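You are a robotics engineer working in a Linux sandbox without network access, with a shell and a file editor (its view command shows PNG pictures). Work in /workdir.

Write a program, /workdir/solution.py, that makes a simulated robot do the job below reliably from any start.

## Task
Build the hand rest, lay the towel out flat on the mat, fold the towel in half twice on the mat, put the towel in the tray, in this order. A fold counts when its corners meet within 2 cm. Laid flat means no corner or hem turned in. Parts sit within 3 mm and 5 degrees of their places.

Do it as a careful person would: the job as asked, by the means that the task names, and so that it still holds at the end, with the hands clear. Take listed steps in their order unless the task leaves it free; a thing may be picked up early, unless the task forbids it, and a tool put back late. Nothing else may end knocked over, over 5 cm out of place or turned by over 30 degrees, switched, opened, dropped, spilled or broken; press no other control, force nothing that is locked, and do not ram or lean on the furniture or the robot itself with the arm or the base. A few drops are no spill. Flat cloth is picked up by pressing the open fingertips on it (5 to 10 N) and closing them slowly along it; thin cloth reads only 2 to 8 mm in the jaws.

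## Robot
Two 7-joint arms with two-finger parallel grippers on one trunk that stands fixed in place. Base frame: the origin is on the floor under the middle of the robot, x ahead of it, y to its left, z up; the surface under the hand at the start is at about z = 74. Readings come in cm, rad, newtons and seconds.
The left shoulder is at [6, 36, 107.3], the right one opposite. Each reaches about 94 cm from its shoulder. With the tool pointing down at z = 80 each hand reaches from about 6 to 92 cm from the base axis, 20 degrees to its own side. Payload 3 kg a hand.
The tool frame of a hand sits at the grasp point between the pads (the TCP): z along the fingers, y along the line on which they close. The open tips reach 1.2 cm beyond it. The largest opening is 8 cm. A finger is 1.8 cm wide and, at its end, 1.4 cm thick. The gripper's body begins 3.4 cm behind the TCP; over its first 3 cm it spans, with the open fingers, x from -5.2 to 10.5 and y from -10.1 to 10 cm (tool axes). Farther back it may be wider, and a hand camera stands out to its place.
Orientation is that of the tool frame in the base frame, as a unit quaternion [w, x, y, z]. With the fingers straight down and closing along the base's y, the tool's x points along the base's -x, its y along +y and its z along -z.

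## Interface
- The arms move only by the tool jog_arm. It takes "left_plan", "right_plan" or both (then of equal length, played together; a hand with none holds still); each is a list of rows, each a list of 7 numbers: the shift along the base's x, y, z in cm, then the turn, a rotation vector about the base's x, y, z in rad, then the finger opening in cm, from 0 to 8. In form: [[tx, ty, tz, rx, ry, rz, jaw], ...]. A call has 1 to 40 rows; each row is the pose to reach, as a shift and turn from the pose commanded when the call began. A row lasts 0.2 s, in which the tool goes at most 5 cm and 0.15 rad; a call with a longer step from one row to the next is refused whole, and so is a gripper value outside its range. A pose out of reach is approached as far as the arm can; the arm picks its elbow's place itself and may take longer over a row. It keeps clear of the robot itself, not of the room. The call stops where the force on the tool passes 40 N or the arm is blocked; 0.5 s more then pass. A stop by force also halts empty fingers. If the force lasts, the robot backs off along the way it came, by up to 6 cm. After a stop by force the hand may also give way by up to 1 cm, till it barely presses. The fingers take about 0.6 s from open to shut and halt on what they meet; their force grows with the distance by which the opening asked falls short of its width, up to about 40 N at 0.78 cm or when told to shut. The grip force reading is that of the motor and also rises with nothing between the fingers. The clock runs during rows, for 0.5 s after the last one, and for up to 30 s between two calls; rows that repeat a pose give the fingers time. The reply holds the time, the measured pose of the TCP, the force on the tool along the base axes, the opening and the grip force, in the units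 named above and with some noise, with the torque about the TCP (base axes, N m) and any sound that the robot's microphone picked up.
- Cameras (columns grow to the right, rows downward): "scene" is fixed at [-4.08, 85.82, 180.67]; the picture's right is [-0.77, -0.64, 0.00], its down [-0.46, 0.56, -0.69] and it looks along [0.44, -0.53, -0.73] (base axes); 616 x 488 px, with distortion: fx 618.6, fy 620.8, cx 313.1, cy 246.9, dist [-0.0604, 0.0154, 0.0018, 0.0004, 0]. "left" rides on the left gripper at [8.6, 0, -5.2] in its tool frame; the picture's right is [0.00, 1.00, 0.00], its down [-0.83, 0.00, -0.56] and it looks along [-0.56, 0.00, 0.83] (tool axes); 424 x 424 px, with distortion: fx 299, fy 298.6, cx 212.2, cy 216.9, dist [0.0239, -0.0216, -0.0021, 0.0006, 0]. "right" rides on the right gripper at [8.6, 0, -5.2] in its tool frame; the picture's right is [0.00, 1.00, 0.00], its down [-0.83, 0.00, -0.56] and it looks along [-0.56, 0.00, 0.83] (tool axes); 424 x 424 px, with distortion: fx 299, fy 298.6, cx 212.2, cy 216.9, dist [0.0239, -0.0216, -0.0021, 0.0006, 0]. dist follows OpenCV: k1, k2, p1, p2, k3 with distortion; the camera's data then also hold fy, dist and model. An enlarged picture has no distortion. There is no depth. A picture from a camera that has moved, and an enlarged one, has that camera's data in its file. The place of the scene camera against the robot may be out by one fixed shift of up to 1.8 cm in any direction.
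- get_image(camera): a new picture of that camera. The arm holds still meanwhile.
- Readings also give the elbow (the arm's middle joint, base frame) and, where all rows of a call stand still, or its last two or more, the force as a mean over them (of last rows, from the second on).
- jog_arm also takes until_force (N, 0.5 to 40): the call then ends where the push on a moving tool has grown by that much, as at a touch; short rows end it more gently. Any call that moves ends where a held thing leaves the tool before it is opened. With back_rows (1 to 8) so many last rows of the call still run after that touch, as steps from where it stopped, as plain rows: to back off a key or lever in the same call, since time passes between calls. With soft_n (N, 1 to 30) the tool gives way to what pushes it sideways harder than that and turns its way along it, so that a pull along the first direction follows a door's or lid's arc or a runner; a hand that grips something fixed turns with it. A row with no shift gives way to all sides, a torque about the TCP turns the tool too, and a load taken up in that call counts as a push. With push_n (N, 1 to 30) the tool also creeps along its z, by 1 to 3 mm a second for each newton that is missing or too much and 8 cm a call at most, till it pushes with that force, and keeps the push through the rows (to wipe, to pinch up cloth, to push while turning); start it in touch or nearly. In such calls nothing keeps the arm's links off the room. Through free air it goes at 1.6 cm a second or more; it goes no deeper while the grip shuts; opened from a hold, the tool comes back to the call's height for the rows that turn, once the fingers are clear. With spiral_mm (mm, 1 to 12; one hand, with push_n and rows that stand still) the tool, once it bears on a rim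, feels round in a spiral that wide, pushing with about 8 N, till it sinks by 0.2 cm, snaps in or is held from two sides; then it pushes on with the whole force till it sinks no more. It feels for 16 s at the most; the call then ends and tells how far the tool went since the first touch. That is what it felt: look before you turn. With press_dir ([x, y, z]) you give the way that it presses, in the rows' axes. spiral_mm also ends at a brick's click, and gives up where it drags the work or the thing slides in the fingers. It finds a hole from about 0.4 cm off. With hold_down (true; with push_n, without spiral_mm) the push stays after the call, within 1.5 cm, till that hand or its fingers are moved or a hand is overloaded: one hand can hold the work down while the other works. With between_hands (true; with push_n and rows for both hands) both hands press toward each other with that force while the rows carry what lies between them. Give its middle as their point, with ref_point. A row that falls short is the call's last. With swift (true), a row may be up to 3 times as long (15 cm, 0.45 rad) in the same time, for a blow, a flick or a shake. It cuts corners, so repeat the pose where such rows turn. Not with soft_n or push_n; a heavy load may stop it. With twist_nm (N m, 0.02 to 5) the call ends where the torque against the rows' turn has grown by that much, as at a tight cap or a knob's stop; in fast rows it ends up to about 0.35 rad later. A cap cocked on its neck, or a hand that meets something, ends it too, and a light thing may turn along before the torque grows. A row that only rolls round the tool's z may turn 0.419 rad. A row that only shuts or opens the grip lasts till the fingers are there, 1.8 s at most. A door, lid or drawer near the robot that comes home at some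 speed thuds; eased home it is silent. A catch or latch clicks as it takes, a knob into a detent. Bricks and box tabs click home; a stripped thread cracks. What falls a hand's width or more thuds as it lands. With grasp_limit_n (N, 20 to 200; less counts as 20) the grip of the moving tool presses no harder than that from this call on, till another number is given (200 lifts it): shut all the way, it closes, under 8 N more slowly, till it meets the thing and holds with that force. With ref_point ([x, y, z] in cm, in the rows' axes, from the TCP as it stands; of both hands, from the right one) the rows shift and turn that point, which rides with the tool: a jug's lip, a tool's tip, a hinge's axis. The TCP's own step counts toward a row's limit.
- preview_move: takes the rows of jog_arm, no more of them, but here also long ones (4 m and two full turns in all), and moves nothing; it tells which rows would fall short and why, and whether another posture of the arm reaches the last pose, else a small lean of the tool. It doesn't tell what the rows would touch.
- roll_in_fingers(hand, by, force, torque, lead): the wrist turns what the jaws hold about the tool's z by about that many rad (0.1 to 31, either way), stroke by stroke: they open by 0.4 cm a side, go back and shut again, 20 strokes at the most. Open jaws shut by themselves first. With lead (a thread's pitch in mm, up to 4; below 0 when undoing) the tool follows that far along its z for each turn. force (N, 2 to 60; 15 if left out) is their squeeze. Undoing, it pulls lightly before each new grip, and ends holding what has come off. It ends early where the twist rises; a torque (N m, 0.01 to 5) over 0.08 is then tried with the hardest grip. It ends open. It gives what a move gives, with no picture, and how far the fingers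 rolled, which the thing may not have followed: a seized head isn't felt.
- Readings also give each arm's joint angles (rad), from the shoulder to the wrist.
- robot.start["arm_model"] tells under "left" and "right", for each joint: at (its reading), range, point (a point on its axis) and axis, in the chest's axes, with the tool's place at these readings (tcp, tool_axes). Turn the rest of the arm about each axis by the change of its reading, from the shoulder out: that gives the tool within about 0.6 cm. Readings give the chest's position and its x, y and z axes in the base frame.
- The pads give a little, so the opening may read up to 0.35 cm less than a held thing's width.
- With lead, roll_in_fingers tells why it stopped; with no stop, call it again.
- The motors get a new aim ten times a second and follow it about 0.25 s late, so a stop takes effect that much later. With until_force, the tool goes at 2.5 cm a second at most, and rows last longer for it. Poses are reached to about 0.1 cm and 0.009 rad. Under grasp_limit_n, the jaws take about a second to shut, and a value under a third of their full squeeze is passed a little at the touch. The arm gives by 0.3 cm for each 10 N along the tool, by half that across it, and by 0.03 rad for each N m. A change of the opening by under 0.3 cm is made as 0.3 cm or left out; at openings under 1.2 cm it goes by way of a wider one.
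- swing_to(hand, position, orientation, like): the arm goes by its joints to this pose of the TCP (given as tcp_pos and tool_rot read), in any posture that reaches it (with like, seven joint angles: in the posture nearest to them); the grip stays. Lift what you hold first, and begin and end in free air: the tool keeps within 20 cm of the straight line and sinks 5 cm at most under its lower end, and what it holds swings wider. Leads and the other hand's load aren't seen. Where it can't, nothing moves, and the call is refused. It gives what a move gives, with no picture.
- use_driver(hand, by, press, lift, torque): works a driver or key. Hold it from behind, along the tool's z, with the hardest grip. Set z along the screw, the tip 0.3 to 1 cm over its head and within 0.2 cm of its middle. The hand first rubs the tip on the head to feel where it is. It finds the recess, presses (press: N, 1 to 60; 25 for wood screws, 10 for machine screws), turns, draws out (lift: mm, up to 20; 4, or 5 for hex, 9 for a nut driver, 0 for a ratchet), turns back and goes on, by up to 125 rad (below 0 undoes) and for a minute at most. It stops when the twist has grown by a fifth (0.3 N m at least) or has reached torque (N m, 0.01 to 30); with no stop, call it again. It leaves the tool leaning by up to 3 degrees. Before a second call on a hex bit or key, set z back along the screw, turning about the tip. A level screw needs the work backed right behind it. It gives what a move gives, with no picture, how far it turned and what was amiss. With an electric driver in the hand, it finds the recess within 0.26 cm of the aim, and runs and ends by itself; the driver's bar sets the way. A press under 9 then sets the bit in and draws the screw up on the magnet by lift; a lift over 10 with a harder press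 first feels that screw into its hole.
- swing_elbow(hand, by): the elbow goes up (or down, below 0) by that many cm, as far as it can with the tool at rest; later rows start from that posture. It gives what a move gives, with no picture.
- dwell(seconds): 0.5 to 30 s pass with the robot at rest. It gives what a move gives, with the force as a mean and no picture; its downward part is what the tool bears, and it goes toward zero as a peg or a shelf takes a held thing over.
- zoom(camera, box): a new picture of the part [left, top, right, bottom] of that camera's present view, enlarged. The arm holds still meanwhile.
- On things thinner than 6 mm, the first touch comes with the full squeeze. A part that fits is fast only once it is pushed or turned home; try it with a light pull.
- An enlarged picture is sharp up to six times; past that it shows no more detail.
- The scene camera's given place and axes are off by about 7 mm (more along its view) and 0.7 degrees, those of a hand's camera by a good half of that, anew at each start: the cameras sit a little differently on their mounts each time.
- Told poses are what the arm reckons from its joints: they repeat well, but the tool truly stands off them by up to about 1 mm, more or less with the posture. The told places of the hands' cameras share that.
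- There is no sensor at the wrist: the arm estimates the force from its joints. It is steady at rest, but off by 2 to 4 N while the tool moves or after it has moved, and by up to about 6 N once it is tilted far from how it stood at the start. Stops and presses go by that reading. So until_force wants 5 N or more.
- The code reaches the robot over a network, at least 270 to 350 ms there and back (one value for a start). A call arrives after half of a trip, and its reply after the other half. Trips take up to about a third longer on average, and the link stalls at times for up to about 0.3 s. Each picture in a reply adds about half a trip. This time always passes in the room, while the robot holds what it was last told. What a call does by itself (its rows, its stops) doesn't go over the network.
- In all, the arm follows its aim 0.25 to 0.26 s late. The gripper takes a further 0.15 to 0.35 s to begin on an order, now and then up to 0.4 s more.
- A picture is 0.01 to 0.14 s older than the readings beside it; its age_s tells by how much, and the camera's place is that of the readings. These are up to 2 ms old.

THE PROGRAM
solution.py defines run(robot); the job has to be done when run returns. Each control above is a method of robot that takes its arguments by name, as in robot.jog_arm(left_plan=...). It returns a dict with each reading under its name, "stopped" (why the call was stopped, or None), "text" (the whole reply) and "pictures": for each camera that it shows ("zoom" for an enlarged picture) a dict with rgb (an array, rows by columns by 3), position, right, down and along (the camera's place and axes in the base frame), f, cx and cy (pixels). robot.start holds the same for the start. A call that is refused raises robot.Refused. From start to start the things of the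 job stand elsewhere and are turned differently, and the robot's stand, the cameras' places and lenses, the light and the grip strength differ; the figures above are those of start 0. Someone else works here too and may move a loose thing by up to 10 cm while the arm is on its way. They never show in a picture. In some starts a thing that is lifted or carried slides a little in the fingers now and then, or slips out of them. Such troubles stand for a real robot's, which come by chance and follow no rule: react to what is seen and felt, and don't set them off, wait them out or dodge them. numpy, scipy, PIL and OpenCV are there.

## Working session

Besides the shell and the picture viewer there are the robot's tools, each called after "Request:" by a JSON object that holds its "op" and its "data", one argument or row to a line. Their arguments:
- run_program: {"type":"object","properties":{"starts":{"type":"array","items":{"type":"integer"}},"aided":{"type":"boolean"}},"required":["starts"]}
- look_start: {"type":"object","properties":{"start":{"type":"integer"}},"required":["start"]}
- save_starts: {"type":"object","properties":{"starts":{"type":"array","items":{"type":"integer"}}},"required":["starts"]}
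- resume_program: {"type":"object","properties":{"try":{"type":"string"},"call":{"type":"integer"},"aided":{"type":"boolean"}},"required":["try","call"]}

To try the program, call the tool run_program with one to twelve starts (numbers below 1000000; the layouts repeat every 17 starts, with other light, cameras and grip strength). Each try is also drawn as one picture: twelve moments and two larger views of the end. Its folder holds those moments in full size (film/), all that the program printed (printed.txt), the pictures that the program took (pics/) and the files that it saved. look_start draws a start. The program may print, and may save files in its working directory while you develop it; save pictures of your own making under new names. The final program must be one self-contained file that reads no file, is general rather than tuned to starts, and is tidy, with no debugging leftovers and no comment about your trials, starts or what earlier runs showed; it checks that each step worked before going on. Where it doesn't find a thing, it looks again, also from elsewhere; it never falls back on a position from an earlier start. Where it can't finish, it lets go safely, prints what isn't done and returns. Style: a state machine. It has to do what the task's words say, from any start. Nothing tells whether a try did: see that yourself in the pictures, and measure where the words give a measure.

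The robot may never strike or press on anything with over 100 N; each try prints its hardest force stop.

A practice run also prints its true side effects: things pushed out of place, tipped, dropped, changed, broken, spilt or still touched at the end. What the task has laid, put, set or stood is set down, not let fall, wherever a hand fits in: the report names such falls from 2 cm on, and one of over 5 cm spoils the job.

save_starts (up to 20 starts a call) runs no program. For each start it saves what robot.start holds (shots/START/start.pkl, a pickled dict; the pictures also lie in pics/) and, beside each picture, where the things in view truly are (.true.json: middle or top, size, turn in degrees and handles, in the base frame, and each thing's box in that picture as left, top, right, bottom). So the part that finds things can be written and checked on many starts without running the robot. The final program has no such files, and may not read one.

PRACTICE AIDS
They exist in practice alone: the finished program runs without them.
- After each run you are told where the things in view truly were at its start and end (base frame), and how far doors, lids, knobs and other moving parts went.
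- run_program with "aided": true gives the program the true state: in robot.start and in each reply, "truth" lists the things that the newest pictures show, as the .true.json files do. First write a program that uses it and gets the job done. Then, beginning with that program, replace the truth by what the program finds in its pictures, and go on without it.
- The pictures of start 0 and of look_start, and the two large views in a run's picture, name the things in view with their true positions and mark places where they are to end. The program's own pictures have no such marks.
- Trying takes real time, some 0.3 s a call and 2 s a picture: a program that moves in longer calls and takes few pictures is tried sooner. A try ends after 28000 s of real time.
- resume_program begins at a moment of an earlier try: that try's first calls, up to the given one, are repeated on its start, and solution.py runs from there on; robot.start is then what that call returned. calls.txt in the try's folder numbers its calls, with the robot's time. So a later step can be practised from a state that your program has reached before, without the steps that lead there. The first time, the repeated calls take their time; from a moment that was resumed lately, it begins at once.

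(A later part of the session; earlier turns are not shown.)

View /workdir/tmp/a.png

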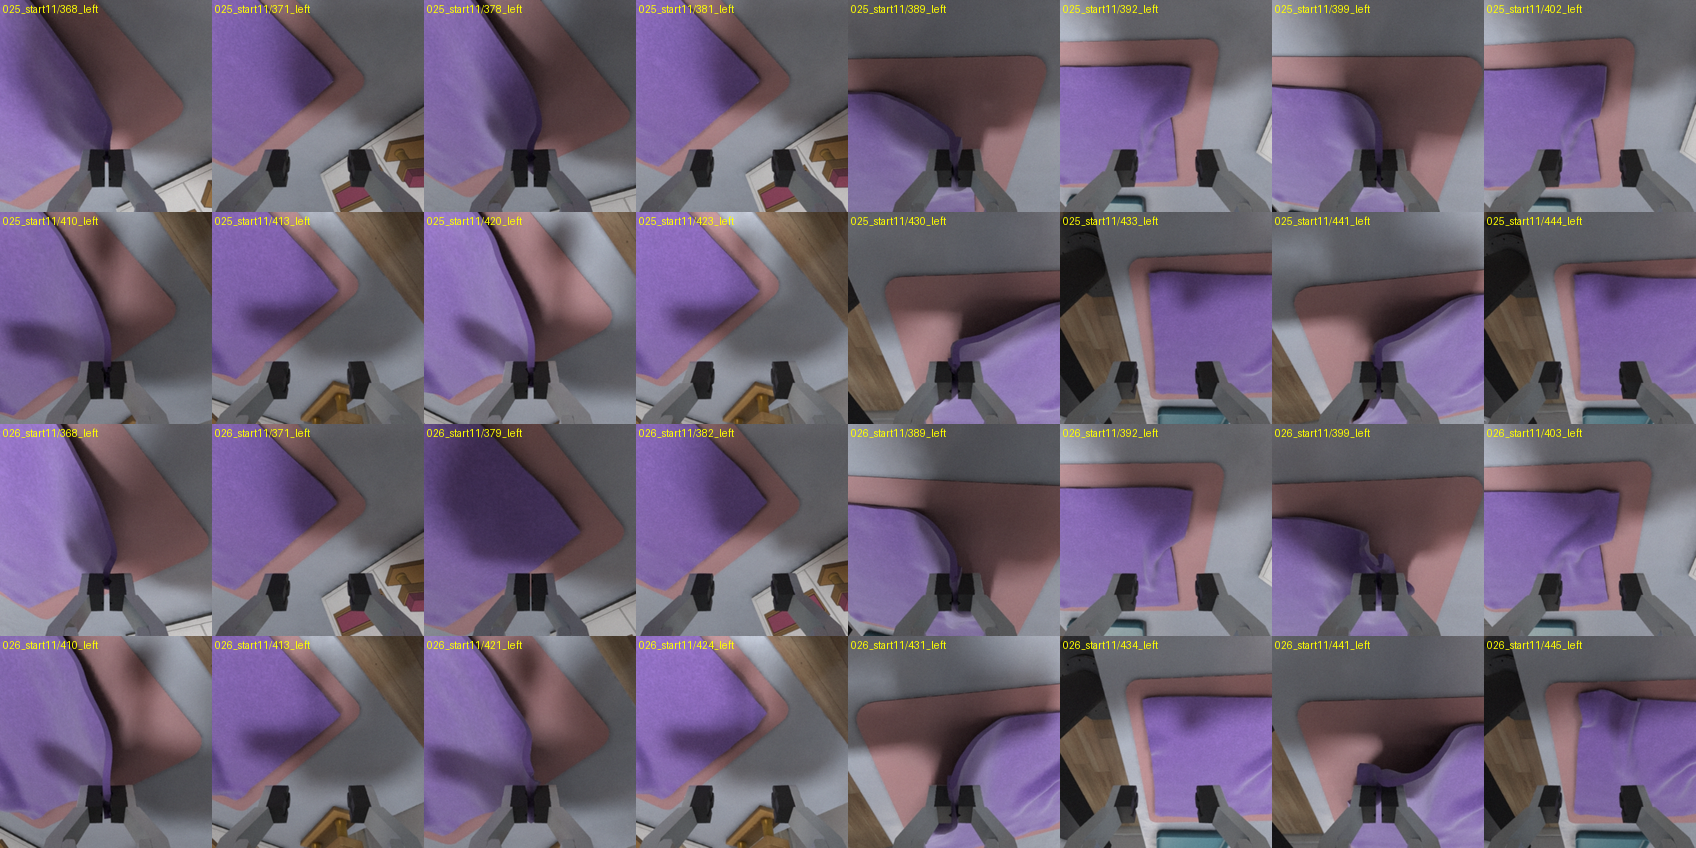

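```bash
cd /workdir && cat mk.sh && wc -l src/*.py exp/*.py && cat src/a_base.py
```

```text
#!/bin/bash
cd /workdir; cat src/a_base.py src/c_things.py src/c_towel.py src/b_rig.py src/d_rest.py src/e_towel.py "$@" > solution.py; python3 -m py_compile solution.py
   176 src/a_base.py
   195 src/b_rig.py
   249 src/c_things.py
   111 src/c_towel.py
   357 src/d_rest.py
   373 src/e_towel.py
    30 exp/d1.py
    14 exp/e1.py
    13 exp/e10.py
    29 exp/e11.py
    30 exp/e12.py
    16 exp/e2.py
    15 exp/e3.py
    20 exp/e4.py
    15 exp/e5.py
    22 exp/e6.py
    27 exp/e7.py
    12 exp/e8.py
    10 exp/e9.py
    41 exp/harness.py
    12 exp/p1.py
    31 exp/p2.py
   118 exp/rig0.py
    15 exp/t_all.py
    18 exp/t_rest.py
    17 exp/t_survey.py
  1966 total
import copy
import math
from dataclasses import dataclass
from functools import partial
from itertools import product, zip_longest

import cv2
import numpy as np
from scipy import ndimage, optimize
from scipy.spatial.transform import Rotation

HANDS = ("left", "right")
SIDE = {"left": 1.0, "right": -1.0}
OTHER = {"left": "right", "right": "left"}
UP = np.array([0.0, 0.0, 1.0])
TABLE = 74.0

# The arm, and the hand in tool axes; lengths are in cm throughout.
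SHOULDER = {hand: np.array([6.0, 36.0 * side, 107.3]) for hand, side in SIDE.items()}
STRETCH = (22.5, 70.5)
WRIST_BEHIND, WRIST_ASIDE = 20.7, 8.8
TIP = 1.2
CAMERA_AT = np.array([8.6, 0.0, -5.2])
CAMERA_TILT = 0.597
CAMERA_AXES = np.array([[0.0, 1.0, 0.0], [-0.827, 0.0, -0.562], [-0.562, 0.0, 0.827]]).T

# Colours as log(red / green) and log(blue / green), with the table top as grey.
COLOURS = {"grey": (0.0, 0.0), "salmon": (0.28, -0.04), "teal": (-0.28, 0.02), "pink": (0.58, 0.2),
           "purple": (0.22, 0.4), "wood": (0.22, -0.33), "brass": (0.3, -0.8)}
USUAL_CAST = (-0.01, 0.045)


# ---------------------------------------------------------------- geometry

def vec(*parts):
    """Joins numbers and sequences into one float vector."""
    return np.concatenate([np.atleast_1d(np.asarray(p, float)) for p in parts])


def unit(v):
    v = np.asarray(v, float)
    return v / np.maximum(np.linalg.norm(v, axis=-1, keepdims=True), 1e-9)


def dist(a, b):
    return float(np.linalg.norm(np.asarray(a, float) - np.asarray(b, float)))


def heading(angle):
    return np.array([math.cos(angle), math.sin(angle)])


def bearing(v):
    return math.atan2(v[1], v[0])


def across(v):
    """The plane vector turned a quarter turn to the left."""
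    return np.array([-v[1], v[0]])


def wrap(angle, period=2 * math.pi):
    return (angle + period / 2) % period - period / 2


def turn(rotvec):
    return Rotation.from_rotvec(rotvec).as_matrix()


def rotvec(matrix):
    return Rotation.from_matrix(matrix).as_rotvec()


def tool_rot(yaw=0.0, pitch=0.0, roll=0.0):
    """Fingers down, closing across the direction yaw. Pitch swings the tips along yaw, roll to its left."""
    down = np.diag([-1.0, 1.0, -1.0])
    return turn([0, 0, yaw]) @ turn([0, -pitch, 0]) @ turn([roll, 0, 0]) @ down


def place(points, pose):
    """Points of a thing in the base frame. Its pose is x, y, z, yaw and perhaps a slope along its length."""
    (c, s), (level, rise) = heading(pose[3]), heading(pose[4] if len(pose) > 4 else 0.0)
    axes = np.array([[c * level, s * level, rise], [-s, c, 0], [-c * rise, -s * rise, level]])
    return np.asarray(points, float) @ axes + pose[:3]


def compose(first, second):
    return vec(place(second[:3], first), first[3] + second[3])


def invert(pose):
    return vec(place(-pose[:3], vec(0, 0, 0, -pose[3])), -pose[3])


def at_height(xy, z):
    xy = np.asarray(xy, float)[..., :2]
    return np.concatenate([xy, np.full_like(xy[..., :1], z)], -1)


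def box(xs, ys, zs):
    return np.array([(x, y, z) for x in xs for y in ys for z in zs], float)


# ---------------------------------------------------------------- pictures

class View:
    """A picture without distortion, sorted into colours, and the camera that took it."""

    def __init__(self, picture, cast=USUAL_CAST):
        rgb = np.ascontiguousarray(picture["rgb"])
        self.pos = np.array(picture["position"], float)
        axes = np.array([picture["right"], picture["down"], picture["along"]], float).T
        self.rot = Rotation.from_matrix(axes).as_matrix()
        self.f = np.array([picture["f"], picture.get("fy", picture["f"])], float)
        self.c = np.array([picture["cx"], picture["cy"]], float)
        self.clear = np.ones(rgb.shape[:2], np.float32)
        if picture.get("dist") is not None:
            k = np.array([[self.f[0], 0, self.c[0]], [0, self.f[1], self.c[1]], [0, 0, 1]])
            maps = cv2.initUndistortRectifyMap(k, np.array(picture["dist"], float), None, k,
                                               rgb.shape[1::-1], cv2.CV_32FC1)
            rgb = cv2.remap(rgb, *maps, cv2.INTER_CUBIC, borderMode=cv2.BORDER_REPLICATE)
            self.clear = cv2.remap(self.clear, *maps, cv2.INTER_NEAREST)
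        self.rgb = rgb
        self.light = np.log(cv2.GaussianBlur(rgb.astype(np.float32), (0, 0), 0.8) + 4)
        self.sort(cast)

    def sort(self, cast):
        self.chroma = self.light[..., [0, 2]] - self.light[..., 1:2] - np.float32(cast)
        centres = np.array(list(COLOURS.values()), np.float32)
        self.labels = np.argmax(self.chroma @ centres.T - (centres ** 2).sum(1) / 2, -1)

    def mask(self, *colours):
        return np.isin(self.labels, [list(COLOURS).index(c) for c in colours]).astype(np.float32)

    def hide_fingers(self, opening):
        for side in (-1, 1):
            finger = np.vstack([box((-1.1, 1.1), (-0.2, 1.6), (TIP + 0.2,)), box((-1.4, 1.4), (-0.2, 2.4), (-1.5,)),
                                box((-1.6, 1.6), (0.0, 3.2), (-4.5,))])
            finger[:, 1] = side * (finger[:, 1] + opening / 2)
            self.hide(self.pos + (finger - CAMERA_AT) @ CAMERA_AXES @ self.rot.T)

    def hide(self, solid):
        """Marks what a convex solid covers as not seen."""
        cv2.fillConvexPoly(self.clear, cv2.convexHull(np.int32(np.round(self.project(solid)))), 0)

    def remounted(self, error):
        """The same picture, its camera shifted and turned by an error given in the camera's axes."""
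        view = copy.copy(self)
        view.pos, view.rot = self.pos + self.rot @ error[:3], self.rot @ turn(error[3:])
        return view

    def depth(self, points):
        return np.maximum((np.asarray(points, float) - self.pos) @ self.rot[:, 2], 0.5)

    def project(self, points):
        local = (np.asarray(points, float) - self.pos) @ self.rot
        return local[..., :2] / np.maximum(local[..., 2:], 0.5) * self.f + self.c

    def rays(self, pixels):
        flat = (np.asarray(pixels, float) - self.c) / self.f
        return np.concatenate([flat, np.ones_like(flat[..., :1])], -1) @ self.rot.T

    def on_plane(self, pixels, z):
        rays = self.rays(pixels)
        return self.pos + rays * (z - self.pos[2]) / np.minimum(rays[..., 2:], -1e-3)

    def pick(self, image, pixels):
        """The image's values at the pixels; NaN where the camera sees nothing."""
        where = np.moveaxis(pixels[..., ::-1], -1, 0)
        seen = ndimage.map_coordinates(self.clear, where, order=0) > 0
        return np.where(seen, ndimage.map_coordinates(image, where, order=1), np.nan)

    def sample(self, points, *colours):
        return self.pick(self.mask(*colours), self.project(points))
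```

```bash
cd /workdir && cat src/c_towel.py src/b_rig.py
```

```text
# ---------------------------------------------------------------- seeing the towel

TOWEL = 29.5
LAYER = 0.43


@dataclass(eq=False)
class Corner:
    """A pointed place of the towel's outline. The less its doubt, the likelier it is one of the towel's own."""
    tip: np.ndarray
    inward: np.ndarray
    angle: float
    blunt: float
    rough: float
    creased: float
    view: View

    @property
    def doubt(self):
        return math.hypot((self.angle - 1.5) / 0.3, self.blunt / 0.4, self.rough / 0.08, self.creased / 0.06)


def straight_line(points):
    """The middle of some points, their direction from the first to the last, and their scatter about it."""
    middle = points.mean(0)
    _, spread, axes = np.linalg.svd(points - middle, full_matrices=False)
    return middle, axes[0] * np.sign(axes[0] @ (points[-1] - points[0])), spread[1] / math.sqrt(len(points))


class Outline:
    """The edge of the towel in one picture, taken to lie at the height z, as points in counter-clockwise order."""

    STEP = 0.2

    def __init__(self, view, middle, radius, z=MAT_TOP + LAYER):
        grid = Grid(middle[:2] - radius, middle[:2] + radius, 0.12)
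        self.view, self.z = view, z
        cover = view.sample(at_height(grid.xy, z), "purple")
        cloth = cv2.GaussianBlur(np.nan_to_num(cover), (0, 0), 1.0) > 0.5
        contours = cv2.findContours(np.uint8(cloth), cv2.RETR_EXTERNAL, cv2.CHAIN_APPROX_NONE)[0]
        cells = max(contours, key=cv2.contourArea, default=np.zeros((1, 1, 2), np.int32))
        self.area = cv2.contourArea(cells) * grid.cell ** 2
        if self.area < 8:
            raise Setback("the towel is not to be seen")
        cells = cells[:, 0, ::-1]
        points = ndimage.gaussian_filter1d(grid.xy[tuple(cells.T)], 1.0, axis=0, mode="wrap")
        hidden = ndimage.binary_dilation(np.isnan(cover), iterations=3, border_value=1)[tuple(cells.T)]
        run = np.cumsum(np.linalg.norm(points - np.roll(points, 1, 0), axis=1))
        along = np.arange(0, run[-1], self.STEP)
        self.points = np.stack([np.interp(along, run, c, period=run[-1]) for c in points.T], -1)
        self.hidden = np.interp(along, run, hidden, period=run[-1]) > 0
        moments = cv2.moments(np.float32(self.points))
        self.middle = np.array([moments["m10"], moments["m01"]]) / moments["m00"]
        self.corners = self.find_corners()

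    def depth(self, point):
        """How far inside the outline a point lies."""
        return cv2.pointPolygonTest(np.float32(self.points), (float(point[0]), float(point[1])), True)

    def find_corners(self):
        span = int(2.0 / self.STEP)
        ahead, behind = (unit(np.roll(self.points, k, 0) - self.points) for k in (-span, span))
        angles = np.arctan2((across(ahead.T).T * behind).sum(1), (ahead * behind).sum(1)) % (2 * math.pi)
        sharpest = (angles == ndimage.minimum_filter1d(angles, 2 * span - 1, mode="wrap")) & (angles < 2.3)
        seen = ~ndimage.maximum_filter1d(self.hidden, 2 * span + 1, mode="wrap")
        return sorted((self.corner_at(k) for k in np.flatnonzero(sharpest & seen)), key=lambda corner: corner.doubt)

    def corner_at(self, index):
        steps = np.arange(int(0.7 / self.STEP), int(3.6 / self.STEP))
        (one, first, scatter), (two, second, other) = (
            straight_line(self.points.take(index + way * steps, 0, mode="wrap")) for way in (1, -1))
        meeting = one + first * np.linalg.lstsq(np.c_[first, -second], two - one, rcond=1e-3)[0][0]
        inward = unit(first + second)
        near = self.points.take(index + np.arange(-5, 6), 0, mode="wrap")
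        tip = near[np.argmin(near @ inward)]
        weights = box(np.arange(0.6, 3.6, 0.25), np.arange(0.6, 3.6, 0.25), (1,))
        wedge = at_height(meeting + weights[:, :2] @ [first, second], self.z)
        light = np.nan_to_num(self.view.pick(self.view.light.mean(2), self.view.project(wedge)))
        creased = float(np.std(light - weights @ np.linalg.lstsq(weights, light, rcond=None)[0]))
        return Corner(tip, inward, math.acos(np.clip(first @ second, -1, 1)), dist(tip, meeting),
                      max(scatter, other), creased, self.view)

    def corner_near(self, point, reach):
        return min((c for c in self.corners if dist(c.tip, point[:2]) < reach),
                   key=lambda c: dist(c.tip, point[:2]), default=None)

    def stray(self, start, end):
        """How far the outline strays from the straight line between two points."""
        return max(abs(self.depth(point)) for point in np.linspace(start, end, 20))

    def quad(self):
        """The outline's four main corners, counter-clockwise from the near right one; None if it has not four."""
        frame = cv2.boxPoints(cv2.minAreaRect(np.float32(self.points)))
        frame = sorted(frame, key=lambda point: bearing(point - self.middle))
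        corners = [self.corner_near(point, 3.5) for point in frame]
        return None if None in corners or len(set(corners)) < 4 else corners


def sides(corners):
    """The lengths of the right, far, left and near side."""
    return np.array([dist(a.tip, b.tip) for a, b in zip(corners, corners[1:] + corners[:1])])


def lies_flat(outline):
    """Whether the outline is the whole square, with no corner or hem turned in."""
    corners = outline.quad()
    return (corners is not None and outline.area > 0.95 * TOWEL ** 2 and sides(corners).min() > TOWEL - 1.2
            and all(abs(c.angle - math.pi / 2) < 0.3 and c.blunt < 0.7 for c in corners)
            and all(outline.stray(a.tip, b.tip) < 1.1 for a, b in zip(corners, corners[1:] + corners[:1])))




# ---------------------------------------------------------------- the robot

class Setback(Exception):
    """A step did not go as meant. The state machine looks again and takes it from there."""


def split_rot(hand, rot):
    """A tool orientation as a yaw, within the turn that the hand's wrist allows, and a lean."""
    swing = np.cross(-UP, rot[:, 2])
    lean = unit(swing) * math.atan2(np.linalg.norm(swing), -rot[2, 2])
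    upright = turn(-lean) @ rot
    middle = -0.9 * SIDE[hand]
    yaw = middle + wrap(bearing(-upright[:2, 0]) - middle)
    return vec(yaw, turn([0, 0, -yaw]) @ lean)


def join_rot(parts):
    return turn([0, 0, parts[0]]) @ turn(parts[1:]) @ tool_rot()


def leaning(towards, angle):
    """The turn that leans an upright hand's wrist in a direction."""
    return turn(vec(across(towards), 0) * angle)


def stretch(hand, pos, rot):
    """How far from the shoulder the wrist joint has to be for a tool pose."""
    to_shoulder = SHOULDER[hand] - (pos - WRIST_BEHIND * rot[:, 2])
    along = to_shoulder @ rot[:, 2]
    return math.hypot(along, np.linalg.norm(to_shoulder - along * rot[:, 2]) - WRIST_ASIDE)


def eased(hand, row):
    """A row of position, orientation and opening, with the tool leaning as far as the arm needs to get there."""
    pos, rot = row[:3], join_rot(row[3:7])
    outward = unit((pos - SHOULDER[hand])[:2]) * (1 if stretch(hand, pos, rot) < np.mean(STRETCH) else -1)
    for angle in np.arange(0, 1.0, 0.02):
        leant = leaning(outward, angle) @ rot
        if STRETCH[0] < stretch(hand, pos, leant) < STRETCH[1]:
            return vec(pos, split_rot(hand, leant), row[7]) if angle else row
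    return row


def subdivided(track, step):
    """Steps along a track of rows for one or two hands, none of them longer than the arms accept."""
    rows = [track[0]]
    for goal in track[1:]:
        change = goal - rows[-1]
        longest = max(np.linalg.norm(change[:, :3], axis=1).max() / step,
                      np.linalg.norm(change[:, 3:7], axis=1).max() / 0.13)
        rows += list(np.linspace(rows[-1], goal, max(1, math.ceil(longest - 0.01)) + 1)[1:])
    return rows


def camera_pose(eye, yaw=0.0, tilt=0.0):
    """The tool pose that puts the hand's camera at eye, looking down and by tilt towards yaw."""
    rot = tool_rot(yaw, tilt - CAMERA_TILT)
    return np.asarray(eye, float) - rot @ CAMERA_AT, rot


class Rig:
    """Moves the hands to poses in the base frame, and keeps the newest readings."""

    def __init__(self, robot):
        self.robot = robot
        self.read = dict(robot.start)
        self.jaw = {h: 0.0 if self.read[h + "_grip_force"] > 5 else min(self.width(h), 8.0) for h in HANDS}
        self.mount = {h: np.zeros(6) for h in HANDS}
        self.cast = {h: USUAL_CAST for h in HANDS}

    def call(self, name, **args):
        try:
            reply = getattr(self.robot, name)(**args)
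        except self.robot.Refused as refusal:
            raise Setback(f"{name} was refused: {refusal}") from refusal
        self.read.update(reply)
        return reply

    def pos(self, hand):
        return np.array(self.read[hand + "_tcp_pos"], float)

    def rot(self, hand):
        w, x, y, z = self.read[hand + "_tool_rot"]
        return Rotation.from_quat([x, y, z, w]).as_matrix()

    def yaw(self, hand):
        return split_rot(hand, self.rot(hand))[0]

    def pose(self, hand):
        return vec(self.pos(hand), self.yaw(hand))

    def width(self, hand):
        return float(self.read[hand + "_gripper_width"])

    def squeeze(self, hand):
        return float(self.read[hand + "_grip_force"])

    def force(self, hand):
        return np.array(self.read[hand + "_wrist_force"], float)

    def jog(self, plans, **options):
        """Plays rows as they are; returns why the call stopped, or None."""
        rows = {h + "_plan": np.round(np.array(plan, float), 4).tolist() for h, plan in plans.items()}
        stopped = self.call("jog_arm", **rows, **options)["stopped"]
        for hand, plan in plans.items():
            self.jaw[hand] = float(plan[-1][6])
        return stopped

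    def follow(self, ways, step=4.5, **options):
        """Takes each hand through its (position, rotation, opening) stations; None keeps a value."""
        track = [np.array([vec(self.pos(h), split_rot(h, self.rot(h)), self.jaw[h]) for h in ways])]
        for stations in zip_longest(*ways.values(), fillvalue=()):
            track.append(track[-1].copy())
            for hand, row, station in zip(ways, track[-1], stations):
                pos, rot, jaw = (*station, None, None, None)[:3]
                row[:3] = row[:3] if pos is None else pos
                row[3:7] = row[3:7] if rot is None else split_rot(hand, rot)
                row[7] = row[7] if jaw is None else jaw
        track = subdivided(track, step)
        track = subdivided(track[:1] + [np.array([*map(eased, ways, rows)]) for rows in track[1:]], step)
        for first in range(0, len(track) - 1, 40):
            plans = {}
            for hand, (base, *rows) in zip(ways, np.swapaxes(track[first:first + 41], 0, 1)):
                plans[hand] = [vec(row[:3] - base[:3], rotvec(join_rot(row[3:7]) @ join_rot(base[3:7]).T), row[7])
                               for row in rows]
            stopped = self.jog(plans, **options)
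            if stopped:
                return stopped
        return None

    def travel(self, step=4.5, **ways):
        """Like follow, through free air: a stop is a setback."""
        stopped = self.follow(ways, step)
        if stopped:
            raise Setback(stopped)

    def go(self, hand, pos=None, rot=None, jaw=None, step=4.5):
        self.travel(step, **{hand: [(pos, rot, jaw)]})

    def rise(self, hand, z):
        if self.pos(hand)[2] < z - 0.3:
            self.go(hand, vec(self.pos(hand)[:2], z), step=3.0)

    def settle(self, hand, pos, rot):
        """Brings the tool to a pose as exactly as the arm can."""
        for _ in range(3):
            self.go(hand, pos, rot, step=3.0)
            if dist(self.pos(hand)[:2], pos[:2]) < 0.04:
                break
        self.expect(hand, pos, rot)

    def expect(self, hand, pos, rot):
        if dist(self.pos(hand), pos) > 0.5 or np.linalg.norm(rotvec(self.rot(hand) @ rot.T)) > 0.1:
            raise Setback(f"the {hand} arm falls short")

    def unwind(self, hand):
        """Gives an arm its plain posture again, with the tool where it is."""
        pos, side = self.pos(hand), SIDE[hand]
        swing = bearing(pos - SHOULDER[hand])
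        self.call("swing_to", hand=hand, position=pos.tolist(), orientation=list(self.read[hand + "_tool_rot"]),
                  like=[-side * swing, -0.4, 0.0, 2.6, 0.0, 0.9, side * (self.yaw(hand) - swing)])

    def grip(self, hand, jaw):
        self.jog({hand: [vec(np.zeros(6), jaw)]})

    def lower(self, hand, z, force=6.0):
        """Goes straight down to the height z, or to a touch before it; returns whether it touched."""
        return self.follow({hand: [(vec(self.pos(hand)[:2], z),)]}, 0.4, until_force=force) is not None

    def look(self, hand, around=None):
        """A picture of the hand's camera; enlarged to the given points, if any."""
        if around is None:
            return self.corrected(hand, self.call("get_image", camera=hand)["pictures"][hand])
        whole = self.robot.start["pictures"][hand]
        size = whole["rgb"].shape[1]
        local = ((np.asarray(around, float) - self.pos(hand)) @ self.rot(hand) - CAMERA_AT) @ CAMERA_AXES
        pixels = local[:, :2] / np.maximum(local[:, 2:], 1.0) * whole["f"] + [whole["cx"], whole["cy"]]
        half = float(np.clip(np.ptp(pixels, axis=0).max() / 2, size / 10, size / 2))
        middle = np.clip((pixels.min(0) + pixels.max(0)) / 2, half, size - half)
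        box = [int(round(v)) for v in vec(middle - half, middle + half)]
        return self.corrected(hand, self.call("zoom", camera=hand, box=box)["pictures"]["zoom"])

    def corrected(self, hand, picture):
        view = View(picture, self.cast[hand])
        view.hide_fingers(self.width(hand))
        return view.remounted(self.mount[hand])

    def look_at(self, hand, point, far, yaw=0.0, tilt=0.0, around=None):
        """Takes the hand's camera to where it sees the point from that far, and takes a picture."""
        self.go(hand, *camera_pose(point + far * vec(-math.sin(tilt) * heading(yaw), math.cos(tilt)), yaw, tilt))
        return self.look(hand, around)
```

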